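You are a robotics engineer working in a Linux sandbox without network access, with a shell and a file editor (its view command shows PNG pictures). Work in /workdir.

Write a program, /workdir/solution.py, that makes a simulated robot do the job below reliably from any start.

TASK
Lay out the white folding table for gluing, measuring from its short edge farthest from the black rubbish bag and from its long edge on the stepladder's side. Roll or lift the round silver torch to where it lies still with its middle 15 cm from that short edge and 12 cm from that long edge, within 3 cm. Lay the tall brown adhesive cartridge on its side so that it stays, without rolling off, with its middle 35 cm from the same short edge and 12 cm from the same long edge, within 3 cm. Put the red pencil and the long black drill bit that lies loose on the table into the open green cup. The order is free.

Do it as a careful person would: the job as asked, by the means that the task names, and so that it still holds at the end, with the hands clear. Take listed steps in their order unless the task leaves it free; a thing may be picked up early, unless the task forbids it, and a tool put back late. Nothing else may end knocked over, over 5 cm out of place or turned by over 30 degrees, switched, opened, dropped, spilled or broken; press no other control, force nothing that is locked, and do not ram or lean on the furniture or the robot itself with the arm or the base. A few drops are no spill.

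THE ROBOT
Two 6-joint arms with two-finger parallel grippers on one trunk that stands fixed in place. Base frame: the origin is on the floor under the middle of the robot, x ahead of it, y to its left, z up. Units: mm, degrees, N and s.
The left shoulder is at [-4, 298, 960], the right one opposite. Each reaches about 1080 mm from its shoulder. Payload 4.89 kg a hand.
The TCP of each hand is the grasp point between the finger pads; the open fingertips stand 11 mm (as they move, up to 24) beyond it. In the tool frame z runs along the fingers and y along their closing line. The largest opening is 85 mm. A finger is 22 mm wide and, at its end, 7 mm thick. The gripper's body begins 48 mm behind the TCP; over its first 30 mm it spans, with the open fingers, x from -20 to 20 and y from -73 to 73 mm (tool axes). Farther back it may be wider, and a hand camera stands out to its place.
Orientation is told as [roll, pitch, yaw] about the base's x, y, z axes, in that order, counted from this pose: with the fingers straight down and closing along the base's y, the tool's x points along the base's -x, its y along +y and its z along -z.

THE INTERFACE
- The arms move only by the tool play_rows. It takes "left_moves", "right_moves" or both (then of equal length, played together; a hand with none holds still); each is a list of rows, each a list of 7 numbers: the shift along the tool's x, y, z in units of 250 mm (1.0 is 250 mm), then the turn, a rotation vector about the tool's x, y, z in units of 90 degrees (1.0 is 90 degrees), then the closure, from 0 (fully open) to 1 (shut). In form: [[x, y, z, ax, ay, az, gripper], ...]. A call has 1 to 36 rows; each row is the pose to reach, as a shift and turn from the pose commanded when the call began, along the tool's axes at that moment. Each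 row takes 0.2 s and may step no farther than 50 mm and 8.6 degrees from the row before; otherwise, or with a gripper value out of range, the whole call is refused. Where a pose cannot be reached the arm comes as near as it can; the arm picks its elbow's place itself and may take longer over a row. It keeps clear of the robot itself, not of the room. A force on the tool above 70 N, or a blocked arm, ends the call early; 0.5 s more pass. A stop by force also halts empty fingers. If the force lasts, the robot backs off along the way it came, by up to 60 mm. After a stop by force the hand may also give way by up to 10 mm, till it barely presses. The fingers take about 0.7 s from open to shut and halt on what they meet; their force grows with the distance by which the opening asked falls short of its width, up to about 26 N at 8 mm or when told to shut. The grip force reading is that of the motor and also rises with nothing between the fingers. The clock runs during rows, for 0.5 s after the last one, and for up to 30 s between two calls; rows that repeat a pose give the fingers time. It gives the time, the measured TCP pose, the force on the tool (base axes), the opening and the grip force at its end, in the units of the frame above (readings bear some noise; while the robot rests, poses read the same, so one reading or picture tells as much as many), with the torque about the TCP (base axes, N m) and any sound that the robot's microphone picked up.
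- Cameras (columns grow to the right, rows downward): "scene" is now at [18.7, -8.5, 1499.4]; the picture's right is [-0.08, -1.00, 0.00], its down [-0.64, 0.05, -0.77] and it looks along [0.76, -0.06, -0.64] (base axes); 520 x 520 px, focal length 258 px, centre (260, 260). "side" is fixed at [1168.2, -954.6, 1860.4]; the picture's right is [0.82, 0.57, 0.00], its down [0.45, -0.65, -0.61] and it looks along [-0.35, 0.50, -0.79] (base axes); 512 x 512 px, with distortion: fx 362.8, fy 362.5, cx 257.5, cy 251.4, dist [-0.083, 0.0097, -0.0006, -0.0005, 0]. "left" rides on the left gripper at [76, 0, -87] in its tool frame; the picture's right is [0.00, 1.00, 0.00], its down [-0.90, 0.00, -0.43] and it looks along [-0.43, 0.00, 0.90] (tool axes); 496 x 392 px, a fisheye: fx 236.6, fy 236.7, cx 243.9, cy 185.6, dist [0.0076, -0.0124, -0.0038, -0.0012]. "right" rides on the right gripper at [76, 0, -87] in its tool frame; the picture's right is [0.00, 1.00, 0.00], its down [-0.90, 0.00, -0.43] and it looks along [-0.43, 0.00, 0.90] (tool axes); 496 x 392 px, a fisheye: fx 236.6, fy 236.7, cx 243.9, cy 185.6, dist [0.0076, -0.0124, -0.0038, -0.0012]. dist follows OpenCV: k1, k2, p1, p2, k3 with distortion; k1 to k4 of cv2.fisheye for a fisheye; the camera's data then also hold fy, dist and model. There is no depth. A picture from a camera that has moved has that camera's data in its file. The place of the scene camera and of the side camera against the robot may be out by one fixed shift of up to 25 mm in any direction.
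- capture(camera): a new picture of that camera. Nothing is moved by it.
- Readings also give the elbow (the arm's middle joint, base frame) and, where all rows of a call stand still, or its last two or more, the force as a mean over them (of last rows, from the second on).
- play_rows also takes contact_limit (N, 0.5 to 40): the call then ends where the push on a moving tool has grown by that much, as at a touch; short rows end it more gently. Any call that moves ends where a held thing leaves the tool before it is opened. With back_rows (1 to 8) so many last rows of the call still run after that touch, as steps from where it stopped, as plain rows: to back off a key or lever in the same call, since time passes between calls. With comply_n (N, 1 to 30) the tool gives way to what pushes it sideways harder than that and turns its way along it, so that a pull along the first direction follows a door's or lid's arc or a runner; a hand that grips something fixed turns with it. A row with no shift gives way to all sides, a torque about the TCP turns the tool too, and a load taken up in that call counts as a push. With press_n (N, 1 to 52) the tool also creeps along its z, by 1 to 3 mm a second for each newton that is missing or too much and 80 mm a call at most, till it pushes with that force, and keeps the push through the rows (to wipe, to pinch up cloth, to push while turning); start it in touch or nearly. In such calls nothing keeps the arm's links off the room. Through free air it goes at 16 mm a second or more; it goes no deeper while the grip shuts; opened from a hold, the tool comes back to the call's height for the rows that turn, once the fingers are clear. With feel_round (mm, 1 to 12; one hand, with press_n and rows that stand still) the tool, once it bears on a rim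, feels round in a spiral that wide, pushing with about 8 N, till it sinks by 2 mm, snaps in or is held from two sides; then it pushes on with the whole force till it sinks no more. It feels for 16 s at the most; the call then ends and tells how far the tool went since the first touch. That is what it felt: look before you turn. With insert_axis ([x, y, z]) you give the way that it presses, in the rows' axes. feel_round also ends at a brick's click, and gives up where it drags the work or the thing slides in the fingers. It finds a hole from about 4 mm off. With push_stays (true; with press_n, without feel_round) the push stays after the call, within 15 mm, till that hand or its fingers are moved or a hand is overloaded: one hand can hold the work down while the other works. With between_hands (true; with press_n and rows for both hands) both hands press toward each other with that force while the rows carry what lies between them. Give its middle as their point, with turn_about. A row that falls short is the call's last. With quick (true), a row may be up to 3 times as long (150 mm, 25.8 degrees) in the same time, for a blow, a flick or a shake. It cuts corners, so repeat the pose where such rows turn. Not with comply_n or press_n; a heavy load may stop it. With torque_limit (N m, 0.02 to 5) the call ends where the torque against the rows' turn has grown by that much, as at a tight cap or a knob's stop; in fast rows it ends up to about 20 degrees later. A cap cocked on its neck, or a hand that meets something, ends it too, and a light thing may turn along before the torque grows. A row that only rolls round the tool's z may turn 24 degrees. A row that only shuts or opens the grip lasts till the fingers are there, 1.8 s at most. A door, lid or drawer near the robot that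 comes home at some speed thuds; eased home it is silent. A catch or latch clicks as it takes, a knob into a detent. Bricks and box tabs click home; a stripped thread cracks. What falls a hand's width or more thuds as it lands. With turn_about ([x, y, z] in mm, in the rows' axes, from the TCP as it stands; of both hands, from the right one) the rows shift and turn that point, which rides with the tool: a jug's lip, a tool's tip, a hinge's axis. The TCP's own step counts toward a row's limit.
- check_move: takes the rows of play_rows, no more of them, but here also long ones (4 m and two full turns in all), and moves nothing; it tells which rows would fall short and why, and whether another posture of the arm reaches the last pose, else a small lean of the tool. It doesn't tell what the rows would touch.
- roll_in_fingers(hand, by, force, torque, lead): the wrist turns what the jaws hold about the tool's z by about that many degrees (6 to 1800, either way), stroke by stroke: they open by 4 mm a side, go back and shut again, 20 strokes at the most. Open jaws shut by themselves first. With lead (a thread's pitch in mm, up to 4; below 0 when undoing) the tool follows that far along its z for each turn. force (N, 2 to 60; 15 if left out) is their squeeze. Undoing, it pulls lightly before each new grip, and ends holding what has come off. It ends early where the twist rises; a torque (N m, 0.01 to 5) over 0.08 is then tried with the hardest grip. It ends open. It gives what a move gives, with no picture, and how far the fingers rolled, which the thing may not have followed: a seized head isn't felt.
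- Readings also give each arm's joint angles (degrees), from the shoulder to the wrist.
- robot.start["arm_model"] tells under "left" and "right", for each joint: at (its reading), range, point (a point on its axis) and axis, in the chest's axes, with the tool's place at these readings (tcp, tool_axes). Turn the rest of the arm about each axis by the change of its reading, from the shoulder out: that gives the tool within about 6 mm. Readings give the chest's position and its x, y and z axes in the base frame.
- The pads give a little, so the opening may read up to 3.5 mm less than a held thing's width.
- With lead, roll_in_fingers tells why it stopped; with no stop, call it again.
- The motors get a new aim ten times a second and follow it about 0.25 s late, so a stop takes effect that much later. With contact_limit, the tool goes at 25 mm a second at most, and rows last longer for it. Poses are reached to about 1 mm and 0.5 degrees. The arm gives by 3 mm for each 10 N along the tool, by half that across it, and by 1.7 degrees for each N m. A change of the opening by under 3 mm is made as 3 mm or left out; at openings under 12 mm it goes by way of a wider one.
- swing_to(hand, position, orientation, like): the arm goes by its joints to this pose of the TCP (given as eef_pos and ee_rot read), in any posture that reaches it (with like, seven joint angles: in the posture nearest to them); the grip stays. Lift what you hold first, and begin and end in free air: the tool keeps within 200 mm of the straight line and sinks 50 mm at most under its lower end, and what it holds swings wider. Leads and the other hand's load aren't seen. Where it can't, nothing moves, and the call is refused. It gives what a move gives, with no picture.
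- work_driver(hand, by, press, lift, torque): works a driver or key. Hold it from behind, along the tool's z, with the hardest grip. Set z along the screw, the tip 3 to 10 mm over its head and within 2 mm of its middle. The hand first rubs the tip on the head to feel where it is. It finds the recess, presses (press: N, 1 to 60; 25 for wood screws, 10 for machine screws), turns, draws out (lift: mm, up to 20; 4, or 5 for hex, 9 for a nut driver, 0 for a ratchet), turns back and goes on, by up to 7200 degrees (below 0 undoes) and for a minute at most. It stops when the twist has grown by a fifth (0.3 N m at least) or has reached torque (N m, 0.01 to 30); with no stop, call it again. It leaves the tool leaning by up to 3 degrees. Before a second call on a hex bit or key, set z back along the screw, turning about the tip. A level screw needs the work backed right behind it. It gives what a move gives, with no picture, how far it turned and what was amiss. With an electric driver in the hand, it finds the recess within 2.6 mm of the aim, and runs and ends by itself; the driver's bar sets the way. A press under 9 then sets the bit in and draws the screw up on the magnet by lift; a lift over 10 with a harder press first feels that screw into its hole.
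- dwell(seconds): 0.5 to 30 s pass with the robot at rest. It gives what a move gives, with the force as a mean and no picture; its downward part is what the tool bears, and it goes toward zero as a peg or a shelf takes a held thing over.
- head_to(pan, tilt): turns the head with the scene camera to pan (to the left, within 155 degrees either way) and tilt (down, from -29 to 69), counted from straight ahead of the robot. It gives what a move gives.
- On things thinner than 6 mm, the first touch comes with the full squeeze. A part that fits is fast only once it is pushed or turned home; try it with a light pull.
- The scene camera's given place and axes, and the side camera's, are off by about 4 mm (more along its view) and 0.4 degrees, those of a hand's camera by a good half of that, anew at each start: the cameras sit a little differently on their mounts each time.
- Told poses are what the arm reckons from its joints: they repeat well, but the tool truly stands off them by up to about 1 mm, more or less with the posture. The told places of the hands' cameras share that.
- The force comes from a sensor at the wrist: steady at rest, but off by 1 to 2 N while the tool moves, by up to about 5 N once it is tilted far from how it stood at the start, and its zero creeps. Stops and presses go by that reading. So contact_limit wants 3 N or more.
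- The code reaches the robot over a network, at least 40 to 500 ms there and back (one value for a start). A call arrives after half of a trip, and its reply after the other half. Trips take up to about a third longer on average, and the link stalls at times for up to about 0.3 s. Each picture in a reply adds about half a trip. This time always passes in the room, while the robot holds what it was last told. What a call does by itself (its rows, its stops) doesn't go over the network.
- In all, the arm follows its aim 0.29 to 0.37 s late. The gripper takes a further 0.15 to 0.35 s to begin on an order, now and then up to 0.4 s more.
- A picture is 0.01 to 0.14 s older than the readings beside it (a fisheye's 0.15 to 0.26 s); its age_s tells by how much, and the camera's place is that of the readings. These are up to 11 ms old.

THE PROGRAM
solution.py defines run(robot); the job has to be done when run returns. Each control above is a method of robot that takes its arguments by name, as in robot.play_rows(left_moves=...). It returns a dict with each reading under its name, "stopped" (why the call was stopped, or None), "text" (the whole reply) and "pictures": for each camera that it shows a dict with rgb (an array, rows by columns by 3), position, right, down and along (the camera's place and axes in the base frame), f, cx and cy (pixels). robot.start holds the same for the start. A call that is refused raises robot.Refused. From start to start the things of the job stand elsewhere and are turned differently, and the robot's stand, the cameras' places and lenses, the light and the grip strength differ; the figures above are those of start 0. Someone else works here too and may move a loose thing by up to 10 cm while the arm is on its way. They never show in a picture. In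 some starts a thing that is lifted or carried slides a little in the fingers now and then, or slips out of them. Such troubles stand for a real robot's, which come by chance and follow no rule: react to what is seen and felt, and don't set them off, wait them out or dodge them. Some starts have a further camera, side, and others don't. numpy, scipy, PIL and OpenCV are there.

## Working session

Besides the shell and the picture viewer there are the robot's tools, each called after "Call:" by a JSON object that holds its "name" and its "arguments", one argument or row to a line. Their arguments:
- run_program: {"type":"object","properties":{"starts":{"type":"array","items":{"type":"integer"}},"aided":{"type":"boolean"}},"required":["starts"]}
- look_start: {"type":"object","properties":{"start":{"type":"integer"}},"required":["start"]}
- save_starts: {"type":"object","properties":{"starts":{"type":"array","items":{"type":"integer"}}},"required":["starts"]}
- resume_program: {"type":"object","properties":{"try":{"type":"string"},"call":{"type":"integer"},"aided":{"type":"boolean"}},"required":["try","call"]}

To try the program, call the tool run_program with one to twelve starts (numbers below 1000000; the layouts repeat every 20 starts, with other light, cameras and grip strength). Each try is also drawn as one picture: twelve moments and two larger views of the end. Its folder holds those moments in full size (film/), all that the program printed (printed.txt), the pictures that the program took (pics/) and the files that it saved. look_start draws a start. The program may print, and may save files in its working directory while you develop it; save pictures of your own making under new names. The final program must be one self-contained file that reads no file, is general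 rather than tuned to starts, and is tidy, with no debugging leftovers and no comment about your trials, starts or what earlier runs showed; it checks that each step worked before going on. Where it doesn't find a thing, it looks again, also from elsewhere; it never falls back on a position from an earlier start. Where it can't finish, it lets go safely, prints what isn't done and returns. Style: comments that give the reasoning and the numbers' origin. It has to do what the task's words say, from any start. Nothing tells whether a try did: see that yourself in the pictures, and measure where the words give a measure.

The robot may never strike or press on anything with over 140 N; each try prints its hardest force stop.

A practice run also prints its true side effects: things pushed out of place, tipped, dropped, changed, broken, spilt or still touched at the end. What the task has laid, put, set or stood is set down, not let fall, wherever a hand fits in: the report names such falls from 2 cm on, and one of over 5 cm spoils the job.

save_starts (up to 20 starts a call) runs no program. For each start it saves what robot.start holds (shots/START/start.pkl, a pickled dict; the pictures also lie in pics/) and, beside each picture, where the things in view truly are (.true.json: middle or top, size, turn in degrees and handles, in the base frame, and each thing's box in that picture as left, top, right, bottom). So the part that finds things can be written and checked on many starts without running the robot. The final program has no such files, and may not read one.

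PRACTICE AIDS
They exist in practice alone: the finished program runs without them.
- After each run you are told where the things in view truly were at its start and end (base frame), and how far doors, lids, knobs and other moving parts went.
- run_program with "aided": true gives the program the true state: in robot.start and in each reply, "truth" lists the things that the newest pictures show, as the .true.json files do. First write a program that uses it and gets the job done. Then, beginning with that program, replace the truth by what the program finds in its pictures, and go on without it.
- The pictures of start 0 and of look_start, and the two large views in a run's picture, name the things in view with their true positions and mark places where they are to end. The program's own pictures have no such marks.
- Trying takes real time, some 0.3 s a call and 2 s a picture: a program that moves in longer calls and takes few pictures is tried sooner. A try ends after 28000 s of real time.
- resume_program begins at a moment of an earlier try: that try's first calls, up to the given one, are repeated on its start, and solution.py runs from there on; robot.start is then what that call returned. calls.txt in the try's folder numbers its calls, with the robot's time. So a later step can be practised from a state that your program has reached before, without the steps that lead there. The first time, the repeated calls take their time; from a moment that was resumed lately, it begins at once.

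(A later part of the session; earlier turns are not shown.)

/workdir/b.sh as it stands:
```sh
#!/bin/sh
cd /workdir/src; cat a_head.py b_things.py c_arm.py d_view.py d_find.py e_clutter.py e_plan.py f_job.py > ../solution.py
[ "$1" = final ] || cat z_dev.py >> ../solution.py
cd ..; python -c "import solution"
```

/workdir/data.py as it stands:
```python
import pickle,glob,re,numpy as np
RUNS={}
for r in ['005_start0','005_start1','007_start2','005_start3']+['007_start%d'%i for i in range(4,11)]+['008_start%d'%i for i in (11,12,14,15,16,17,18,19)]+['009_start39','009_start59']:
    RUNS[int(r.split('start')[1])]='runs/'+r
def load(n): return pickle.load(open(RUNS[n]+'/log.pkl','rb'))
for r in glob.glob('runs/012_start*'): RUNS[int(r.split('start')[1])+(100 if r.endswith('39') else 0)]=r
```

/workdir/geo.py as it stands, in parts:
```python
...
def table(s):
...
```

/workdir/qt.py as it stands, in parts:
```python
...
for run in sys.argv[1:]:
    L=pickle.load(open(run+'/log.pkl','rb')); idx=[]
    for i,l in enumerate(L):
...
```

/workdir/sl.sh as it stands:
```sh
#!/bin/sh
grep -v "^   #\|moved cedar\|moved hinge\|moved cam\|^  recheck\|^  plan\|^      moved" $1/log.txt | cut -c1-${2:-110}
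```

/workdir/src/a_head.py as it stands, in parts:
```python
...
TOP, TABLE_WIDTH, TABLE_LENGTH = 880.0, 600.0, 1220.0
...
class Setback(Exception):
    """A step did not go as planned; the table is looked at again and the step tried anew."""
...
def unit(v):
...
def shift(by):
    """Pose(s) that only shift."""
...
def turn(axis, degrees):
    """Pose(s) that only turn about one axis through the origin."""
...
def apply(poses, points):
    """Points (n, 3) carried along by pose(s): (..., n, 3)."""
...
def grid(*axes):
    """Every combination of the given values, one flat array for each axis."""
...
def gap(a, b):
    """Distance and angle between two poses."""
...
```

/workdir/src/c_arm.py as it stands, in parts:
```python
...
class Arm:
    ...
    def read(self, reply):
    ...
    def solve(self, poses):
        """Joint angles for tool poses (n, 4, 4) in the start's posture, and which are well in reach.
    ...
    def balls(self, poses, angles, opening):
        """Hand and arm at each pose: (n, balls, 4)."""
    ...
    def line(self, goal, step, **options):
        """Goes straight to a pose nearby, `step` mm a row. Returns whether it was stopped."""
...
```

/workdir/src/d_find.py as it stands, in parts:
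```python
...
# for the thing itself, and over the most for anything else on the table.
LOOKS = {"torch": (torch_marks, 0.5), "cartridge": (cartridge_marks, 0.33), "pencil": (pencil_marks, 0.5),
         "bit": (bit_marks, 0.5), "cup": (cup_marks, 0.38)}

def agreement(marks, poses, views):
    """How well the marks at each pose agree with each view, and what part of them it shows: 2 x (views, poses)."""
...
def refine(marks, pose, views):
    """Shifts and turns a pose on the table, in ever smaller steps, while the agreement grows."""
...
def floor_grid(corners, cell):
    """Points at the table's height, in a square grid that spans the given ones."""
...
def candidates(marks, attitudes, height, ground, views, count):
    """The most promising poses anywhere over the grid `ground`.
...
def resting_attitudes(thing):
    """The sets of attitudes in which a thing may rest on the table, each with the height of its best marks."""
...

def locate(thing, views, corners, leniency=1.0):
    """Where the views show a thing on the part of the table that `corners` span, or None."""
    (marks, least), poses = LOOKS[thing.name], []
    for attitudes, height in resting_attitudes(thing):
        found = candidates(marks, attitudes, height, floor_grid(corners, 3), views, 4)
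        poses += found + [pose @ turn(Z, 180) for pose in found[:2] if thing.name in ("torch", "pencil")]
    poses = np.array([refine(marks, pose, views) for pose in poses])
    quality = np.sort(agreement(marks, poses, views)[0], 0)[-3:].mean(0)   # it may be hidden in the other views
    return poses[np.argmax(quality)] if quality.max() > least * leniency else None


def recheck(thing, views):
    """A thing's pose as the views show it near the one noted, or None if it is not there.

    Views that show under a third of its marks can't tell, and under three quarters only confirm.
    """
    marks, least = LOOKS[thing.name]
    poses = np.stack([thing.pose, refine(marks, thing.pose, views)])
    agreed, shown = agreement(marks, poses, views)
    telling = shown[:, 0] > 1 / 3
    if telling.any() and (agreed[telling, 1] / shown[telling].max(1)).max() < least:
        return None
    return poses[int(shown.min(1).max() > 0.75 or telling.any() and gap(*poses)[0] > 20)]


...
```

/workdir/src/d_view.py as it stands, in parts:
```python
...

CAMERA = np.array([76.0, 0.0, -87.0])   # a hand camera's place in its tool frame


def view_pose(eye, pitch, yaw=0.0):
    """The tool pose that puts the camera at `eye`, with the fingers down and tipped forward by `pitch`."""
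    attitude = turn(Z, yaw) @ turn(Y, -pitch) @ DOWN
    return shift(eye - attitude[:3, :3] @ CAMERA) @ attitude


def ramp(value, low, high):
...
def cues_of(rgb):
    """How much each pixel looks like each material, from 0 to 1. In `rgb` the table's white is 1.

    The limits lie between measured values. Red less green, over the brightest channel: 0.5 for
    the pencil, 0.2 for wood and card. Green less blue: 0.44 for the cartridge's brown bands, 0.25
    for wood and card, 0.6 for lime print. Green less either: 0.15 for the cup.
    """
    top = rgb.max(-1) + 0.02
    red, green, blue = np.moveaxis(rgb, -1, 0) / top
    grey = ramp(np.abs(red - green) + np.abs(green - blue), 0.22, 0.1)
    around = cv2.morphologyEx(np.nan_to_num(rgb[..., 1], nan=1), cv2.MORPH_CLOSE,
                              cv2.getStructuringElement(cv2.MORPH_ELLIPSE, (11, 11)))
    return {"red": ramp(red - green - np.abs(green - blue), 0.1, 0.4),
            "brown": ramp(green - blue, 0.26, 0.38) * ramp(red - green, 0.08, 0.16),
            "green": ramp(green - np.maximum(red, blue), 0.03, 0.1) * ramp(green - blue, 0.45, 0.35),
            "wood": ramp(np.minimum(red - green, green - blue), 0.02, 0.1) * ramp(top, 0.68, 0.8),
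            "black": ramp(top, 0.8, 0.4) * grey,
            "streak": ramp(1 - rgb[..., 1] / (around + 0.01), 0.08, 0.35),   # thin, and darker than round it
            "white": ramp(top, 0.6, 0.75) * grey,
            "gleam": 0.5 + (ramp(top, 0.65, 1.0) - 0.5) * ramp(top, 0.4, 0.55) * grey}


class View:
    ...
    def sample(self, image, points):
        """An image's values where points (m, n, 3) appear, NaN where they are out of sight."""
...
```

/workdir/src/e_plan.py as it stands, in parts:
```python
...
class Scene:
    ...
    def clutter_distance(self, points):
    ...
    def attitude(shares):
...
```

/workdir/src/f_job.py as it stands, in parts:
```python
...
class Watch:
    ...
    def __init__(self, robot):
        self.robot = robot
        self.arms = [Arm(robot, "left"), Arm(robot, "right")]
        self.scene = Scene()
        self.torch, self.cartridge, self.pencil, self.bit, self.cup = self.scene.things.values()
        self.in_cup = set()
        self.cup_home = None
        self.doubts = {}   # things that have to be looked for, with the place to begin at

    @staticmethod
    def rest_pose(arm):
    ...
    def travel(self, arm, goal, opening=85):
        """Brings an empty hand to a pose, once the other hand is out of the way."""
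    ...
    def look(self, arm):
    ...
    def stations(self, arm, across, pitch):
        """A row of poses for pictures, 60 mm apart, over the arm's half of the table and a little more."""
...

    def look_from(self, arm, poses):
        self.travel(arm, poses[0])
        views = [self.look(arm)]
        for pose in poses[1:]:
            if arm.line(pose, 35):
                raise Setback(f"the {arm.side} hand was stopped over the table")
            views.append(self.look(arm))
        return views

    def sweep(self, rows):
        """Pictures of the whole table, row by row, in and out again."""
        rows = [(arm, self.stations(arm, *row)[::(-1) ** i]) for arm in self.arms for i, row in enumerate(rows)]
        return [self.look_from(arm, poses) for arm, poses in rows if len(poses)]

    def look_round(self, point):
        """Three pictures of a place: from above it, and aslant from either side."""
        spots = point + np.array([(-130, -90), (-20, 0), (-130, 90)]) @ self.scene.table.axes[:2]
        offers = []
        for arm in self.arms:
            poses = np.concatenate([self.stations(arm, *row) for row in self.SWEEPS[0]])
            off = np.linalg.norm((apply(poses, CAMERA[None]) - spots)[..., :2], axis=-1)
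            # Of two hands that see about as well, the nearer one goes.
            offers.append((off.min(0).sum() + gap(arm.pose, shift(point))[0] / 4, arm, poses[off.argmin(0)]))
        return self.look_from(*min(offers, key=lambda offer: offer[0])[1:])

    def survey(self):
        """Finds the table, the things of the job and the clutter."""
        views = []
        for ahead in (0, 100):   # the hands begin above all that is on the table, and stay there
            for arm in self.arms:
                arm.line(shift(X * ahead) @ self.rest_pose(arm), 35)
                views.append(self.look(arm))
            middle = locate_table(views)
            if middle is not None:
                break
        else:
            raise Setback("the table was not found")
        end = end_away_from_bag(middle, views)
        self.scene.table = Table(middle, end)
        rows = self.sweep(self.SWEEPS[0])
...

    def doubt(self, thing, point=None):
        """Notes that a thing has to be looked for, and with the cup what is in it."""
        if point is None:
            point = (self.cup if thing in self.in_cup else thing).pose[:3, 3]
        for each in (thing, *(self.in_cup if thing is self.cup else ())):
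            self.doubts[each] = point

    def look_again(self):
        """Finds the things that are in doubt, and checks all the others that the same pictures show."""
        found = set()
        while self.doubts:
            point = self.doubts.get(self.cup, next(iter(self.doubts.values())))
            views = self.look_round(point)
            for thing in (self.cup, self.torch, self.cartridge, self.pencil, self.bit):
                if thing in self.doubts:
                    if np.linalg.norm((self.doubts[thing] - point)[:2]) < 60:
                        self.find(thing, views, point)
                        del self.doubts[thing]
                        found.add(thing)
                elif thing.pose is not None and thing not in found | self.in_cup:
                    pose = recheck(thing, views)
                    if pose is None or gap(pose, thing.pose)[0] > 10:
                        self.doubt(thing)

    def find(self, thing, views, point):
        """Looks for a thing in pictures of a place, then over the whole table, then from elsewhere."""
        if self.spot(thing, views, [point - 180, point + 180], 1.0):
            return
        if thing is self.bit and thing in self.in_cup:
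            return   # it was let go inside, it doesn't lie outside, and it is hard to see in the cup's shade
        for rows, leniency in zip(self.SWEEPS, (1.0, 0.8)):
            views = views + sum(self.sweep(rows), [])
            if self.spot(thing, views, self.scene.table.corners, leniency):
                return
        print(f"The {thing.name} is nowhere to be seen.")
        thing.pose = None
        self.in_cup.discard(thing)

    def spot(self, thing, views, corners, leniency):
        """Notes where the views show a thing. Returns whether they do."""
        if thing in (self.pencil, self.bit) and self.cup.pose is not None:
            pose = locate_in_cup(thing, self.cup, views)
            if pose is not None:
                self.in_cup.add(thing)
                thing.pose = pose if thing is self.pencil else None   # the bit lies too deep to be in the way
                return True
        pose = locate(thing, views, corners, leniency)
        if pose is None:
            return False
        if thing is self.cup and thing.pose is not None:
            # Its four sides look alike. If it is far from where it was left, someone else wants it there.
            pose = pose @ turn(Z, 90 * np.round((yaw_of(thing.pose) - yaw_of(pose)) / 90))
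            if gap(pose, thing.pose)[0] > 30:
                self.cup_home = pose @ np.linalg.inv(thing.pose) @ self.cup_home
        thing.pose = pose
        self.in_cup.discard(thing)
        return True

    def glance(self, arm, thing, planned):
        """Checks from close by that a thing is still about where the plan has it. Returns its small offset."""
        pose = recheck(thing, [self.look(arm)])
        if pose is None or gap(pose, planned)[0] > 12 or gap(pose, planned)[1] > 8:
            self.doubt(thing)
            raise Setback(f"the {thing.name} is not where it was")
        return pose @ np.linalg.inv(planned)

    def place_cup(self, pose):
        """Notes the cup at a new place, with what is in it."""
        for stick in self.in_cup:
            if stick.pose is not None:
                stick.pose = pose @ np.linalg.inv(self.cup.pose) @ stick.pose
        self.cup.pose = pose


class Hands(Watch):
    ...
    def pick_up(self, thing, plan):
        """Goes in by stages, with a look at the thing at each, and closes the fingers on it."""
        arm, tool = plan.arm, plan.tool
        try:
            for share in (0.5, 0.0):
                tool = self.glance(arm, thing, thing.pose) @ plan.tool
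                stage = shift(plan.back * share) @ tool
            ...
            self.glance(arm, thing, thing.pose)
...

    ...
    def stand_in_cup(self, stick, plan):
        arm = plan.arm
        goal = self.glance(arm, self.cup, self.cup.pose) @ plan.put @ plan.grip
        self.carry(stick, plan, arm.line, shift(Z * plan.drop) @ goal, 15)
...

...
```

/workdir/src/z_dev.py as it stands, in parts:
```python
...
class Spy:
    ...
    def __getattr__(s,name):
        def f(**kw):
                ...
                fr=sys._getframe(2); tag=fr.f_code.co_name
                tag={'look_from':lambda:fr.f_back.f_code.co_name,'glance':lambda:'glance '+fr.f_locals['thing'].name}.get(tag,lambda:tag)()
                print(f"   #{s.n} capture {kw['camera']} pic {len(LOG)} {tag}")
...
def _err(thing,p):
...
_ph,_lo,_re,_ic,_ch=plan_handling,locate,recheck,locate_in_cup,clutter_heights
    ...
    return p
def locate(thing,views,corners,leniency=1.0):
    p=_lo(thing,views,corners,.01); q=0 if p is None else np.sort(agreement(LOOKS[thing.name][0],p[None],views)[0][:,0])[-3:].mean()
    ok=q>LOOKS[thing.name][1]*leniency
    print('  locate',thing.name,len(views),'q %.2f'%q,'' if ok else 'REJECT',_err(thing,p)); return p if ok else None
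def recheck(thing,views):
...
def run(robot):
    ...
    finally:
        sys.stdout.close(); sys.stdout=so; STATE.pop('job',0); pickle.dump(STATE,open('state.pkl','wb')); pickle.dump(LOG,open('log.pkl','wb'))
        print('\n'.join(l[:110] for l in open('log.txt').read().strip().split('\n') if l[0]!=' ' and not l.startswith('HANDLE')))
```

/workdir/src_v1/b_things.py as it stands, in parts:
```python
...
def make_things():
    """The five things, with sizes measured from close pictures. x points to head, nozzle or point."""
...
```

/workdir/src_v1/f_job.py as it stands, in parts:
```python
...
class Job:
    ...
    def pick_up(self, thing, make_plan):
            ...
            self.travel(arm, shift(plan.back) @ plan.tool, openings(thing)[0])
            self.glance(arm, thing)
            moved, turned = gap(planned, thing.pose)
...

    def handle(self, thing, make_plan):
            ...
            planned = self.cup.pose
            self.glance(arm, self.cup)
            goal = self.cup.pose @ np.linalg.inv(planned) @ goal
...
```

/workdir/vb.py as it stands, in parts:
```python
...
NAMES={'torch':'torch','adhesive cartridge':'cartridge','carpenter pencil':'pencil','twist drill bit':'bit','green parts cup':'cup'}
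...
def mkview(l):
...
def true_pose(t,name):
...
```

View /workdir/v/a.png

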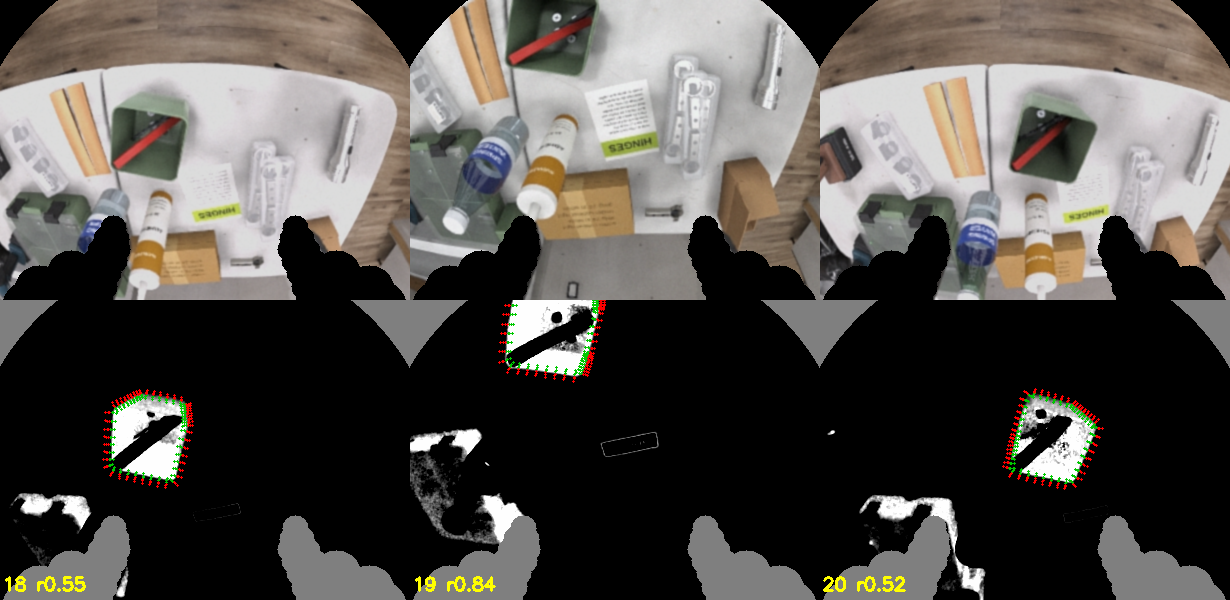

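```bash
cd /workdir; cat > ed.py <<'E'
def sub(f,a,b,n=1):
    s=open('/workdir/src/'+f).read(); assert a in s,(f,a); open('/workdir/src/'+f,'w').write(s.replace(a,b,n))
def cut(f,a,b,new):
    s=open('/workdir/src/'+f).read(); i=s.index(a); j=s.index(b,i); open('/workdir/src/'+f,'w').write(s[:i]+new+s[j:])
E
python - <<'E'
from ed import *
sub('d_find.py','"bit": (bit_marks, 0.5), "cup": (cup_marks, 0.38)}','"bit": (bit_marks, 0.53), "cup": (cup_marks, 0.45)}')
cut('d_find.py','def locate(thing','def recheck','''def locate(thing, views, corners, leniency=1.0, clutter_distance=None):
    """Where the views show a thing on the part of the table that `corners` span, or None."""
    (marks, least), poses = LOOKS[thing.name], []
    for attitudes, height in resting_attitudes(thing):
        found = candidates(marks, attitudes, height, floor_grid(corners, 3), views, 5)
        poses += found + [pose @ turn(Z, 180) for pose in found[:2] if thing.name in ("torch", "pencil")]
    poses = np.array([refine(marks, pose, views) for pose in poses])
    # The best third of the views count, and three at least: in the others it may be hidden.
    quality = np.array([np.sort(agreed)[-max(np.sum(shown > 0.75) // 3, 3):].mean()
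                        for agreed, shown in zip(*np.swapaxes(agreement(marks, poses, views), 1, 2))])
    if clutter_distance is not None:   # the look-alikes are parts of the clutter
        quality -= 0.15 * (np.median(clutter_distance(apply(poses, thing.balls[:, :3])), -1) < 2)
    return poses[np.argmax(quality)] if quality.max() > least * leniency else None


''')
sub('d_view.py','''CAMERA = np.array([76.0, 0.0, -87.0])   # a hand camera's place in its tool frame
''','''CAMERA, GAZE = np.array([(76.0, 0.0, -87.0), (-0.43, 0.0, 0.9)])   # a hand camera's place and axis in its tool frame
''')
sub('d_view.py','''    return shift(eye - attitude[:3, :3] @ CAMERA) @ attitude''','''    return shift(eye - attitude[..., :3, :3] @ CAMERA) @ attitude''')
cut('f_job.py','    def look_round(self','    def survey(self','''    def look_round(self, point):
        """Three pictures of a place, as high as the survey's: aslant from either side, and from right above."""
        short, pitch, yaw = grid((0, 40, 80, 120), (-25, -10, 5, 20), np.arange(0, 360, 30))
        offers = []
        for arm in self.arms:
            total, chosen = 0, [arm.pose]
            for offset in ((-90, -100, 0), (-10, 0, 0), (-90, 100, 0)):
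                poses = view_pose(point + offset - short[:, None] * X, pitch, yaw)
                poses[:, 2, 3] = TOP + self.EYE_HEIGHT - 60
                sight = unit(point * (1, 1, 0) + Z * TOP - apply(poses, CAMERA[None])[:, 0])
                askew = np.degrees(np.arccos(np.sum(sight * (poses[:, :3, :3] @ GAZE), -1).clip(-1, 1)))
                angles, good = arm.solve(poses)
                swing = np.abs(angles - arm.solve(chosen[-1][None])[0]).max(-1)
                costs = np.where(good, short + 4 * np.maximum(askew - 15, 0) + swing / 2, np.inf)
                total += costs.min()
                chosen.append(poses[np.argmin(costs)])
            offers.append((total + gap(arm.pose, chosen[1])[0] / 5, arm, chosen[1:]))
        total, arm, poses = min(offers, key=lambda offer: offer[0])
        views = []
        for pose in poses if np.isfinite(total) else ():
            self.travel(arm, pose)
            views.append(self.look(arm))
        return views

''')
cut('f_job.py','    def look_from(self','    def look_round','''    def sweep(self, rows):
        """Pictures of the whole table, row by row, in and out again."""
        taken = []
        for arm, (i, row) in itertools.product(self.arms, enumerate(rows)):
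            taken.append([])
            for pose in self.stations(arm, *row)[::(-1) ** i]:
                if not taken[-1]:
                    self.travel(arm, pose)
                elif arm.line(pose, 35):
                    raise Setback(f"the {arm.side} hand was stopped over the table")
                taken[-1].append(self.look(arm))
        return taken

''')
cut('f_job.py','    def doubt(self','    def find(self','''    def doubt(self, thing, point=None):
        """Notes that a thing has to be looked for, and with the cup a pencil that stands out of it."""
        self.doubts[thing] = thing.pose[:3, 3] if point is None else point
        if thing is self.cup and self.pencil in self.in_cup:
            self.doubts[self.pencil] = self.doubts[thing]

    def look_again(self):
        """Finds the things that are in doubt, and checks their neighbours in the same pictures."""
        found = set()
        while self.doubts:
            point = self.doubts.get(self.cup, next(iter(self.doubts.values())))
            views = self.look_round(point)
            for thing in (self.cup, self.torch, self.cartridge, self.pencil, self.bit):
                if thing in self.doubts:
                    if np.linalg.norm((self.doubts[thing] - point)[:2]) < 80:
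                        self.find(thing, views, point)
                        del self.doubts[thing]
                        found.add(thing)
                elif thing.pose is not None and thing not in found | self.in_cup and gap(thing.pose, shift(point))[0] < 250:
                    pose = recheck(thing, views)
                    if pose is None or gap(pose, thing.pose)[0] > 10:
                        self.doubt(thing)

''')
sub('f_job.py','if self.spot(thing, views, [point - 180, point + 180], 1.0):','if views and self.spot(thing, views, [point - 180, point + 180], 1.0):')
sub('f_job.py','pose = locate(thing, views, corners, leniency)\n','pose = locate(thing, views, corners, leniency, self.scene.clutter_distance)\n')
cut('f_job.py','    def glance(self','    def place_cup','''    def glance(self, arm, thing):
        """Checks from close by that a thing is still about where it was noted. Returns its small offset."""
        pose = recheck(thing, [self.look(arm)])
        if pose is not None and gap(pose, thing.pose)[0] < 16 and gap(pose, thing.pose)[1] < 10:
            return pose @ np.linalg.inv(thing.pose)
        if thing in self.missed and gap(self.missed[thing], thing.pose)[0] < 8:
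            return np.eye(4)   # it has since been seen right there from above, so it is the close view that misleads
        self.missed[thing] = thing.pose
        self.doubt(thing)
        raise Setback(f"the {thing.name} is not where it was")

''')
sub('f_job.py','''with the place to begin at
''','''with the place to begin at
        self.missed = {}   # where a close look last failed to show each thing
''')
sub('f_job.py','self.glance(arm, thing, thing.pose)','self.glance(arm, thing)',9)
sub('f_job.py','self.glance(arm, self.cup, self.cup.pose)','self.glance(arm, self.cup)',9)
sub('f_job.py','''            self.in_cup.add(thing)
            self.doubt(self.cup)
''','''            self.in_cup.add(thing)
            self.doubt(self.cup)
''')
sub('z_dev.py','''def locate(thing,views,corners,leniency=1.0):
    p=_lo(thing,views,corners,.01); q=0 if p is None else np.sort(agreement(LOOKS[thing.name][0],p[None],views)[0][:,0])[-3:].mean()
    ok=q>LOOKS[thing.name][1]*leniency
    print('  locate',thing.name,len(views),'q %.2f'%q,'' if ok else 'REJECT',_err(thing,p)); return p if ok else None''','''def locate(thing,views,corners,leniency=1.0,cd=None):
    p=r=_lo(thing,views,corners,leniency,cd)
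    if p is None: r=_lo(thing,views,corners,.01,cd)
    q=0 if r is None else np.sort(agreement(LOOKS[thing.name][0],r[None],views)[0][:,0])[-3:].mean()
    print('  locate',thing.name,len(views),'q %.2f'%q,'REJECT' if p is None else '',_err(thing,r)); return p''')
sub('z_dev.py',"tag={'look_from':lambda:fr.f_back.f_code.co_name,'glance'","tag={'glance'")
E
./b.sh
```

```text
(no output)
```

Call:
{"name": "run_program", "arguments": {
  "starts": [14,19],
  "aided": true
}}

```text
start 14: the program ran to its end; ended at 579 s after 415 calls; force stops 0; side effects: none; picture: runs/014_start14/film.png
truly, at the start (base frame, mm): torch middle [759.0, 332.0, 902.0], turned 0.0 degrees; adhesive cartridge middle [875.0, -57.0, 1022.0], turned 33.0 degrees; carpenter pencil middle [602.0, -75.0, 883.0], turned 5.0 degrees; green parts cup middle [669.0, 22.0, 935.0], turned -176.0 degrees; twist drill bit middle [645.0, -573.0, 884.0], turned -4.0 degrees; lid middle [830.0, -165.0, 1120.0], turned -115.0 degrees; cedar shim middle [660.0, -185.0, 884.0], turned 6.0 degrees; cedar shim middle [665.0, -225.0, 884.0], turned 9.0 degrees
truly, at the end (base frame, mm): torch middle [667.0, 312.0, 902.0], turned 0.0 degrees; folding table top [844.0, -150.0, 880.0], turned -90.0 degrees; adhesive cartridge middle [654.0, 118.0, 904.0], turned 35.0 degrees; carpenter pencil middle [650.0, -30.0, 941.0], turned 50.0 degrees; green parts cup middle [660.0, -18.0, 935.0], turned -176.0 degrees; twist drill bit middle [661.0, -18.0, 900.0], turned 139.0 degrees; impact driver middle [680.0, -500.0, 1018.0], turned 10.0 degrees; impact driver direction switch middle [691.0, -502.0, 1039.0], slid to 0.0 (shut 0.0, open 7.0); impact driver trigger middle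 [713.0, -494.0, 1025.0], slid to -0.0 (shut 0.0, open 8.0); impact driver chuck middle [759.0, -486.0, 1071.0], turned to 0.0 degrees (shut 0.0, open 360.0); impact driver battery middle [685.0, -499.0, 908.0], turned 10.0 degrees; impact driver battery release catch middle [744.0, -489.0, 908.0], turned to -0.0 degrees (shut 0.0, open 14.0)
truly, parts that move: impact driver direction switch slides from 0 (shut) to 7 (open) mm: 0 at the start, 0 to 0 on the way, 0 at the end; impact driver trigger slides from 0 (shut) to 8 (open) mm: -0 at the start, -0 to -0 on the way, -0 at the end; impact driver chuck turns from 0 (shut) to 360 (open) degrees: 0 at the start, 0 to 0 on the way, 0 at the end; impact driver battery release catch turns from 0 (shut) to 14 (open) degrees: -0 at the start, -0 to -0 on the way, -0 at the end; open hinge carton front flap turns from 0 (shut) to 120 (open) degrees: 62 at the start, 61.8 to 62 on the way, 61.8 at the end; organizer left latch turns from 0 (shut) to 60 (open) degrees: 0 at the start, 0 to 0 on the way, 0 at the end; open hinge carton right flap turns from 0 (shut) to 120 (open) degrees: 92 at the start, 92 to 92 on the way, 92 at the end; organizer right latch turns from 0 (shut) to 60 (open) degrees: 0 at the start, 0 to 0 on the way, 0 at the end
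#1 3.8 left 12r [455.9, 503.9, 1235.6] [-0.1, -15.1, -0.1] F [1.1, 0.2, 0.1] o 85.2   
The table is laid out.

start 19: the program ran to its end; ended at 372 s after 194 calls; force stops 0; side effects: none; picture: runs/014_start19/film.png
truly, at the start (base frame, mm): torch middle [762.0, 333.0, 902.0], turned 0.0 degrees; folding table top [844.0, -150.0, 880.0], turned -90.0 degrees; adhesive cartridge middle [813.0, -71.0, 1022.0], turned 13.0 degrees; carpenter pencil middle [634.0, -111.0, 883.0], turned -13.0 degrees; green parts cup middle [646.0, -10.0, 935.0], turned -100.0 degrees; twist drill bit middle [582.0, -480.0, 884.0], turned 76.0 degrees
truly, at the end (base frame, mm): torch middle [670.0, 309.0, 902.0], turned -1.0 degrees; folding table top [844.0, -150.0, 880.0], turned -90.0 degrees; adhesive cartridge middle [652.0, 103.0, 904.0], turned 60.0 degrees; carpenter pencil middle [635.0, 6.0, 942.0], turned -56.0 degrees; green parts cup middle [647.0, -10.0, 935.0], turned -100.0 degrees; twist drill bit middle [646.0, -10.0, 900.0], turned -145.0 degrees; impact driver middle [680.0, -500.0, 1018.0], turned 10.0 degrees; impact driver direction switch middle [691.0, -502.0, 1039.0], slid to 0.0 (shut 0.0, open 7.0); impact driver trigger middle [713.0, -494.0, 1025.0], slid to -0.0 (shut 0.0, open 8.0); impact driver chuck middle [759.0, -486.0, 1071.0], turned to 0.0 degrees (shut 0.0, open 360.0); impact driver battery middle [685.0, -499.0, 908.0], turned 10.0 degrees; impact driver battery release catch middle [744.0, -489.0, 908.0], turned to -0.0 degrees (shut 0.0, open 14.0)
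truly, parts that move: impact driver direction switch slides from 0 (shut) to 7 (open) mm: 0 at the start, 0 to 0 on the way, 0 at the end; impact driver trigger slides from 0 (shut) to 8 (open) mm: -0 at the start, -0 to -0 on the way, -0 at the end; impact driver chuck turns from 0 (shut) to 360 (open) degrees: 0 at the start, 0 to 0 on the way, 0 at the end; impact driver battery release catch turns from 0 (shut) to 14 (open) degrees: -0 at the start, -0 to -0 on the way, -0 at the end; open hinge carton front flap turns from 0 (shut) to 120 (open) degrees: 62 at the start, 61.8 to 62 on the way, 61.8 at the end; open hinge carton right flap turns from 0 (shut) to 120 (open) degrees: 92 at the start, 92 to 92 on the way, 92 at the end; organizer right latch turns from 0 (shut) to 60 (open) degrees: 0 at the start, 0 to 0 on the way, 0 at the end; organizer left latch turns from 0 (shut) to 60 (open) degrees: 0 at the start, 0 to 0 on the way, 0 at the end
#1 3.7 left 12r [455.3, 504.3, 1235.1] [0.0, -14.9, -0.2] F [1.3, 0.9, 0.1] o 85.2   
The table is laid out.
```

```bash
cd /workdir; ./sl.sh runs/014_start14 | head -80; echo; ./sl.sh runs/014_start19 | grep -v glance | head -50
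```

```text
  locate torch 44 q 0.76  at [757. 329. 899.] yaw 2 ERR -2 -3 2
  locate cartridge 44 q 0.72  at [ 873.  -60. 1022.] yaw 0 ERR -2 -3 0
  locate pencil 44 q 0.94  at [600. -78. 884.] yaw 5 ERR -2 -3 0
  locate bit 44 q 0.83  at [ 641. -575.  884.] yaw 176 ERR -4 -2 0
  locate cup 44 q 0.86  at [667.  19. 880.] yaw 4 ERR -2 -3 0
  table [551. 464. 880.] goals [[668.0, 311.0], [663.0, 111.0]]
HANDLE torch left cost 2
  glance torch r 0.84 s 1.00 d 3 1 at [760. 329. 899.] yaw 1 ERR 1 -3 1
  glance torch r 0.79 s 0.99 d 3 1 at [760. 329. 899.] yaw 1 ERR 1 -3 1
  glance torch r 0.63 s 0.77 d 0 0 at [757. 329. 899.] yaw 2 ERR -2 -3 2
  locate torch 3 q 0.46 REJECT at [685. 308. 899.] yaw 179 ERR 18 -4 -1
  locate torch 47 q 0.67  at [665. 310. 899.] yaw 2 ERR -2 -2 2
HANDLE bit right cost 43
  glance bit r 0.85 s 1.00 d 7 1 at [ 647. -572.  884.] yaw 177 ERR 2 1 1
  glance bit r 0.76 s 1.00 d 7 1 at [ 648. -572.  884.] yaw 176 ERR 3 1 -0
  glance bit r 0.72 s 1.00 d 7 2 at [ 648. -572.  884.] yaw 178 ERR 3 1 2
  glance cup r 0.87 s 1.00 d 4 0 at [665.  23. 880.] yaw 4 ERR -4 1 -0
  glance cup r 0.91 s 0.83 d 6 0 at [665.  24. 880.] yaw 4 ERR -4 2 -0
  locate cup 3 q 0.80  at [664.  23. 880.] yaw 5 ERR -5 1 1
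  incup bit at [664.  23. 892.] yaw 143 ERR -5 1 4 [0.35 0.62 0.43]
HANDLE pencil left cost 11
  glance pencil r 0.93 s 1.00 d 2 1 at [601. -77. 884.] yaw 6 ERR -1 -2 1
  glance pencil r 0.88 s 1.00 d 2 1 at [599. -77. 884.] yaw 4 ERR -3 -2 -1
  glance pencil r 0.83 s 1.00 d 7 1 at [593. -78. 884.] yaw 4 ERR -9 -3 -1
  glance cup r 0.38 s 0.66 d 0 0 at [664.  23. 880.] yaw 5 ERR -5 1 1
  glance cup r 0.50 s 0.59 d 0 0 at [664.  23. 880.] yaw 5 ERR -5 1 1
  locate cup 3 q 0.78  at [671.  21. 880.] yaw 4 ERR 2 -1 0
  incup pencil at [650.  -1. 955.] yaw 47 ERR 2 -2 -5 [0.61 0.69 0.66]
HANDLE cup left cost 53
  glance cup r 0.82 s 0.96 d 5 0 at [667.  23. 880.] yaw 4 ERR -2 1 0
  glance cup r 0.83 s 0.90 d 5 1 at [667.  23. 880.] yaw 3 ERR -2 1 -1
  glance cup r 0.85 s 0.84 d 5 2 at [668.  24. 880.] yaw 6 ERR -1 2 2
  locate cup 3 q 0.75  at [631. -35. 880.] yaw 5 ERR -3 2 0
  incup pencil at [619. -51. 943.] yaw -127 ERR -2 1 3 [0.58 0.68 0.77]
HANDLE cartridge left cost 121
  glance cartridge r 0.90 s 1.00 d 0 0 at [ 873.  -60. 1022.] yaw 0 ERR -2 -3 0
  glance cartridge r 0.87 s 0.72 d 0 0 at [ 873.  -60. 1022.] yaw 0 ERR -2 -3 0
  glance cartridge r 0.65 s 0.36 d 0 0 at [ 873.  -60. 1022.] yaw 0 ERR -2 -3 0
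  locate cartridge 3 q 0.82  at [655. 113. 904.] yaw -55 ERR 1 -5 -0
  locate torch 3 q 0.48 REJECT at [667. 309. 899.] yaw 1 ERR -0 -3 1
  locate torch 47 q 0.64  at [665. 309. 899.] yaw 2 ERR -2 -3 2
HANDLE cup left cost 27
  glance cup r 0.81 s 0.94 d 5 2 at [633. -39. 880.] yaw 3 ERR -1 -2 -2
  glance cup r 0.73 s 0.90 d 4 2 at [631. -38. 880.] yaw 7 ERR -3 -1 2
  glance cup r 0.76 s 0.83 d 5 2 at [634. -38. 880.] yaw 3 ERR -0 -1 -2
  locate cup 3 q 0.78  at [663. -20. 880.] yaw 5 ERR 3 -2 1
  incup pencil at [651. -36. 943.] yaw -128 ERR 1 -6 2 [0.55 0.57 0.63]
  locate cup 3 q 0.77  at [663. -20. 880.] yaw 4 ERR 3 -2 0
  incup pencil at [651. -36. 943.] yaw -128 ERR 1 -6 2 [0.59 0.59 0.64]
  locate torch 3 q 0.55  at [669. 311. 899.] yaw 1 ERR 2 -1 1
  locate cartridge 3 q 0.81  at [658. 115. 904.] yaw -55 ERR 4 -3 0
The table is laid out.

  locate torch 44 q 0.74  at [754. 330. 899.] yaw 2 ERR -8 -3 2
  locate cartridge 44 q 0.73  at [ 810.  -70. 1022.] yaw 0 ERR -3 1 0
  locate pencil 44 q 0.95  at [ 634. -111.  884.] yaw -14 ERR -0 0 -1
  locate bit 44 q 0.83  at [ 582. -480.  884.] yaw 76 ERR -0 0 -0
  locate cup 44 q 0.75  at [646. -11. 880.] yaw 80 ERR -0 -1 0
  table [548. 462. 880.] goals [[665.0, 310.0], [661.0, 110.0]]
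HANDLE torch left cost 2
  locate torch 3 q 0.55  at [667. 306. 899.] yaw 1 ERR -3 -3 2
HANDLE bit right cost 20
  locate cup 3 q 0.81  at [648.  -9. 880.] yaw 80 ERR 1 1 0
  incup bit at [649. -12. 912.] yaw -145 ERR 3 -2 0 [ 0.66  0.41 -0.11]
HANDLE pencil right cost 16
  locate cup 3 q 0.75  at [647.  -9. 880.] yaw 80 ERR 0 1 0
  incup pencil at [637.   9. 943.] yaw 122 ERR 2 3 -2 [0.78 0.72 0.62]
HANDLE cartridge left cost 77
  locate cartridge 3 q 0.91  at [656.  99. 904.] yaw -30 ERR 4 -4 -0
  locate cup 3 q 0.73  at [649. -12. 880.] yaw 80 ERR 2 -2 0
  incup pencil at [635.   4. 943.] yaw 127 ERR 0 -2 3 [0.74 0.65 0.59]
  locate torch 3 q 0.58  at [670. 305. 899.] yaw 1 ERR 0 -4 2
  locate cartridge 3 q 0.91  at [653.  98. 904.] yaw -30 ERR 1 -5 0
The table is laid out.
```

```bash
cd /workdir; cat > tc.py <<'E'
from vb import *
import pickle
tiles=[]
for run in sys.argv[1:]:
    L=pickle.load(open(run+'/log.pkl','rb')); T={}; k=0
    for i,l in enumerate(L):
        for t in l['truth'] or []:
            if t['name'] in NAMES: T[NAMES[t['name']]]=t
        if l['tag']=='look_round' or (l['tag']=='sweep' and i in(3,5,7,19,21)):
            v=mkview(l); p=true_pose(T['torch'],'torch'); p[2,3]=TOP+19
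            if np.linalg.norm((v.eye-p[:3,3])[:2])>190: continue
            a,b=np.meshgrid(np.arange(110,-110,-1.),np.arange(45,-45,-1.),indexing='ij'); P=apply(p,np.stack([a,b,0*a+6],-1))
            im=np.clip(np.nan_to_num(v.sample(v.rgb,P)[...,::-1])*220,0,255).astype(np.uint8)
            q=refine(torch_marks,p,[v]); ag,sh=agreement(torch_marks,q[None],[v])
            cv2.putText(im,'%.2f'%ag[0,0],(2,215),0,.5,(0,0,255),1); cv2.putText(im,'%d %d'%tuple((v.eye-p[:3,3])[:2]),(2,12),0,.42,(255,0,0),1); tiles.append(im)
tiles=tiles[:54]
while len(tiles)%18: tiles.append(tiles[0]*0)
cv2.imwrite('v/a.png',np.vstack([np.hstack(tiles[i:i+18]) for i in range(0,len(tiles),18)]))
E
python tc.py runs/014_start14 runs/014_start19 runs/013_start0
```

```text
(no output)
```

View /workdir/v/a.png

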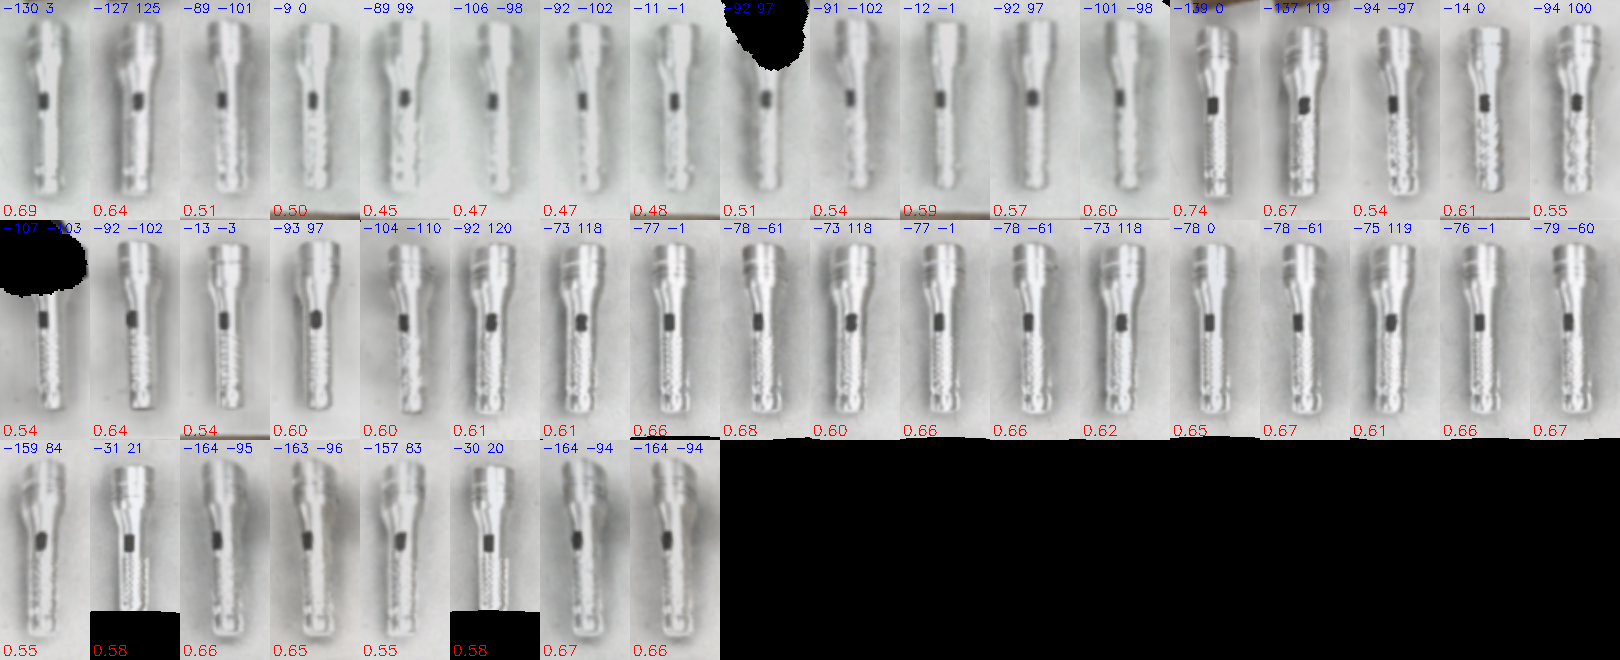

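```bash
cd /workdir; cat > tq.py <<'E'
from vb import *
import pickle
sets=[]
for run in ['runs/014_start14','runs/014_start19','runs/013_start0','runs/013_start10','runs/012_start24','runs/012_start29','runs/012_start33']:
    L=pickle.load(open(run+'/log.pkl','rb')); T={}; cur=[]; k=0
    tx,ty=geo.table(int(run.split('start')[1])%20)
    for i,l in enumerate(L):
        for t in l['truth'] or []:
            if t['name'] in NAMES: T[NAMES[t['name']]]=t
        if l['tag']=='look_round': cur.append(i)
        elif run[5:8]=='012' and i in(3,4,6): cur.append(i)
        elif run[5:8]!='012': cur=[]
        if len(cur)==3:
            p=true_pose(T['torch'],'torch'); p[2,3]=TOP+19
            if np.linalg.norm((np.array(L[cur[1]]['picture']['position'])-p[:3,3])[:2])<200 and k<3: sets.append((run[5:],[mkview(L[j]) for j in cur],p)); k+=1
            cur=[]
def cue(v,sig,amp,mix):
    rgb=v.rgb; top=rgb.max(-1)+.02; r,g,b=np.moveaxis(rgb,-1,0)/top; grey=ramp(np.abs(r-g)+np.abs(g-b),.22,.1)
    w=np.nan_to_num(ramp(top,.4,.55)*grey).astype(np.float32); bl=cv2.GaussianBlur(np.nan_to_num(top)*w,None,sig)/(cv2.GaussianBlur(w,None,sig)+1e-3)
    v.cues['gleam']=((mix*(2*ramp(top-bl,-amp,amp)-1)+(1-mix)*(2*ramp(top,.65,1)-1))*ramp(top,.4,.55)*grey).astype(np.float32)
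th=make_things()['torch']
for par in [(8,.05,0),(6,.04,1),(10,.05,1),(10,.08,1),(15,.06,1)]:
    R=[]
    for n,V,p in sets:
        for v in V: cue(v,*par)
        a=refine(torch_marks,p,V); f=refine(torch_marks,p@shift(X*18)@turn(Z,180),V)
        c=[refine(torch_marks,c,V) for c in candidates(torch_marks,resting_attitudes(th)[0][0][::2],29,floor_grid([p[:3,3]-(130,250,0),p[:3,3]+(250,180,0)],3),V,4) if gap(c,p)[0]>60]
        q=agreement(torch_marks,np.array([a,f]+c),V)[0].mean(0); R.append((q[0],q[0]-q[1],q[2:].max(),gap(a,p)[0]))
    R=np.array(R); print(par,'true min %.2f med %.2f | flip margin min %.2f med %.2f | false max %.2f med %.2f | err max %.0f'%(R[:,0].min(),np.median(R[:,0]),R[:,1].min(),np.median(R[:,1]),R[:,2].max(),np.median(R[:,2]),R[:,3].max()),len(R),flush=True)
E
python tq.py
```

```text
(8, 0.05, 0) true min 0.42 med 0.58 | flip margin min -0.01 med 0.04 | false max 0.41 med 0.32 | err max 5 12
(6, 0.04, 1) true min 0.67 med 0.76 | flip margin min 0.03 med 0.07 | false max 0.42 med 0.38 | err max 5 12
(10, 0.05, 1) true min 0.68 med 0.82 | flip margin min 0.05 med 0.10 | false max 0.44 med 0.40 | err max 4 12
(10, 0.08, 1) true min 0.65 med 0.79 | flip margin min 0.04 med 0.09 | false max 0.43 med 0.37 | err max 4 12
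(15, 0.06, 1) true min 0.66 med 0.81 | flip margin min 0.05 med 0.11 | false max 0.44 med 0.42 | err max 4 12
```

```bash
cd /workdir; python - <<'E'
from ed import *
sub('d_view.py','''    around = cv2''','''    pale = np.nan_to_num(ramp(top, 0.4, 0.55) * grey)
    nearby = cv2.GaussianBlur(np.nan_to_num(top) * pale, None, 10) / (cv2.GaussianBlur(pale, None, 10) + 1e-3)
    around = cv2''')
sub('d_view.py','''"gleam": 0.5 + (ramp(top, 0.65, 1.0) - 0.5) * ramp(top, 0.4, 0.55) * grey}''','''"gleam": 0.5 + (ramp(top - nearby, -0.05, 0.05) - 0.5) * pale}       # brighter than what is pale nearby''')
sub('z_dev.py',"open('log.txt').read().strip().split('\\n') if l[0]!=' '","open('log.txt').read().split('\\n') if l and l[0]!=' '")
E
python gt.py torch runs/013_start* runs/014_start* runs/007_start{2,4,5,6,7,8} runs/008_start1{1,2,4,5}; (python qt.py runs/012_start2* runs/014_start19 & python qt.py runs/012_start3* runs/014_start14; wait) | cut -c1-45
```

```text
013_start0 0.84/0.52 s1.0 e1 | 0.79/0.50 s1.0 e2 | 0.71/0.50 s0.8 e6 | 0.83/0.43 s1.0 e2 | 0.83/0.38 s1.0 e3 | 0.63/0.50 s0.9 e3 | 0.86/0.73 s0.9 e2 | 0.79/0.00 s0.7 e4 | 0.43/0.48 s0.3 e10 | 0.81/0.42 s1.0 e2 | 0.82/0.87 s1.0 e3 | 0.66/0.47 s1.0 e2 | 0.77/0.58 s1.0 e2 | 0.73/0.26 s0.9 e2 | 0.70/0.00 s0.6 e4
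013_start10 0.85/0.51 s1.0 e2 | 0.77/0.58 s1.0 e1 | 0.72/0.49 s0.8 e2 | 0.70/0.34 s1.0 e3 | 0.65/0.29 s1.0 e4 | 0.62/0.46 s0.9 e2 | 0.88/0.41 s1.0 e3 | 0.87/0.29 s1.0 e4 | 0.70/0.00 s0.9 e1
014_start14 0.90/0.32 s1.0 e3 | 0.79/0.56 s1.0 e4 | 0.71/0.41 s0.8 e2
014_start19 0.79/0.50 s1.0 e5 | 0.70/0.59 s1.0 e5 | 0.72/0.49 s0.7 e10
007_start2 0.83/0.46 s1.0 e2
007_start4 0.74/0.47 s1.0 e6
007_start5 0.86/0.54 s1.0 e4
007_start6 0.87/0.51 s1.0 e1
007_start7 0.85/0.47 s1.0 e1
007_start8 0.88/0.51 s1.0 e2
008_start11 0.84/0.49 s1.0 e2
008_start12 0.85/0.48 s1.0 e2
008_start14 0.90/0.51 s1.0 e2
008_start15 0.90/0.50 s1.0 e1
012_start20 tor 0.88/0.57 0.86/0.56 | car 0.7
012_start33 tor 0.90/0.53 0.86/0.52 | car 0.6
012_start24 tor 0.78/0.58 0.74/0.56 | car 0.6
012_start34 tor 0.90/0.49 0.85/0.44 | car 0.7
012_start29 tor 0.88/0.57 0.86/0.56 | car 0.6
012_start39 tor 0.89/0.49 0.85/0.46 | car 0.6
014_start19 tor 0.89/0.48 0.85/0.46 | car 0.7
014_start14 tor 0.92/0.49 0.87/0.44 | car 0.7
```

```bash
cd /workdir; sed -i 's/"torch": (torch_marks, 0.5)/"torch": (torch_marks, 0.55)/' src/d_find.py; cat > cf.py <<'E'
import pickle,sys,numpy as np
for run in sys.argv[1:]:
    L=pickle.load(open(run+'/log.pkl','rb')); S=[]
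    for l in L:
        f=[t for t in l['truth'] or [] if t['name']=='cam fitting']; c=[t for t in l['truth'] or [] if t['name']=='green parts cup']
        if len(f)>=3 and c: S.append((c[0],f))
    if not S: print(run,None); continue
    (c0,f0),(c1,f1)=max(S[:6],key=lambda s:len(s[1])),max(S[-3:][::-1],key=lambda s:len(s[1]))
    a=np.radians(c1['yaw']-c0['yaw']); R=np.array([[np.cos(a),-np.sin(a)],[np.sin(a),np.cos(a)]]); out=[]
    for t in f0:
        e=R@(np.array(t['centre'][:2])-c0['centre'][:2])+c1['centre'][:2]; u=min(f1,key=lambda u:np.linalg.norm(u['centre'][:2]-e))
        out.append('%.0f/%.0f rel %.0f t%s'%(np.linalg.norm(np.subtract(u['centre'],t['centre'])),(u['yaw']-t['yaw']+180)%360-180,np.linalg.norm(u['centre'][:2]-e),u.get('tilt')))
    print(run[5:],'cup %.0f %.0f'%(np.linalg.norm(np.subtract(c1['centre'],c0['centre'])),np.degrees(a)),out)
E
python cf.py runs/013_start* runs/014* runs/007_start* runs/008_start1{1,2,4,5,6,7,8}; python - <<'E'
import pickle
L=pickle.load(open('/workdir/runs/014_start14/log.pkl','rb'))
print([t for l in L for t in l['truth'] if t['name']=='cam fitting'][0])
E
```

```text
013_start0 cup 40 -16 ['43/-16 rel 0 t0', '56/-13 rel 28 t0', '34/-16 rel 1 t0', '34/-14 rel 4 t0']
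013_start10 cup 24 -12 ['26/-4 rel 11 t0', '24/-11 rel 1 t0', '22/-12 rel 1 t0', '48/-12 rel 29 t0']
014_start14 cup 69 1 ['91/0 rel 32 t0', '70/0 rel 2 t0', '54/-1 rel 16 t0', '65/-24 rel 10 t0']
014_start19 cup 1 0 ['4/2 rel 4 t0', '0/0 rel 1 t0', '1/0 rel 1 t0', '0/0 rel 1 t0']
007_start10 cup 91 0 ['92/1 rel 1 t0', '92/1 rel 1 t0', '92/-2 rel 2 t0', '92/1 rel 1 t0']
007_start2 cup 1 0 ['0/0 rel 1 t0', '1/0 rel 2 t0', '0/0 rel 1 t0', '1/0 rel 0 t0']
007_start4 cup 137 0 ['137/-1 rel 1 t0', '139/1 rel 2 t0', '137/0 rel 0 t0', '137/3 rel 1 t0']
007_start5 cup 22 0 ['22/0 rel 0 t0', '21/1 rel 1 t0', '22/1 rel 0 t0', '24/2 rel 4 t0']
007_start6 cup 18 10 ['17/11 rel 0 t0', '23/10 rel 1 t0', '16/10 rel 1 t0', '21/16 rel 3 t0']
007_start7 cup 1 0 ['1/1 rel 1 t0', '1/1 rel 1 t0', '1/2 rel 1 t0', '1/0 rel 0 t0']
007_start8 cup 0 0 ['2/0 rel 2 t0', '0/0 rel 0 t0', '2/4 rel 2 t0', '0/0 rel 0 t0']
007_start9 cup 25 10 ['21/11 rel 1 t0', '26/10 rel 1 t0', '23/13 rel 0 t0', '30/10 rel 2 t0']
008_start11 cup 39 0 ['39/0 rel 0 t0', '38/0 rel 1 t0', '39/0 rel 1 t0', '37/3 rel 2 t0']
008_start12 cup 0 0 ['0/0 rel 0 t0', '1/0 rel 1 t0', '0/0 rel 0 t0', '6/-9 rel 6 t0']
008_start14 cup 19 0 ['20/-1 rel 1 t0', '18/-3 rel 1 t0', '18/0 rel 1 t0', '18/-2 rel 2 t0']
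008_start15 cup 30 0 ['28/1 rel 1 t0', '28/0 rel 1 t0', '30/1 rel 0 t0', '31/-2 rel 1 t0']
008_start16 cup 1 0 ['1/0 rel 1 t0', '2/0 rel 1 t0', '1/1 rel 1 t0', '1/1 rel 1 t0']
008_start17 cup 1 0 ['0/0 rel 1 t0', '1/2 rel 2 t0', '0/0 rel 1 t0', '1/5 rel 2 t0']
008_start18 cup 0 0 ['1/0 rel 1 t0', '2/1 rel 2 t0', '0/-2 rel 0 t0', '0/0 rel 0 t0']
{'name': 'cam fitting', 'centre': [685.0, 8.0, 890.0], 'size': [15.0, 15.0, 12.0], 'yaw': -179.0, 'tilt': 0, 'foot_top_z': [884.0, 896.0]}
```

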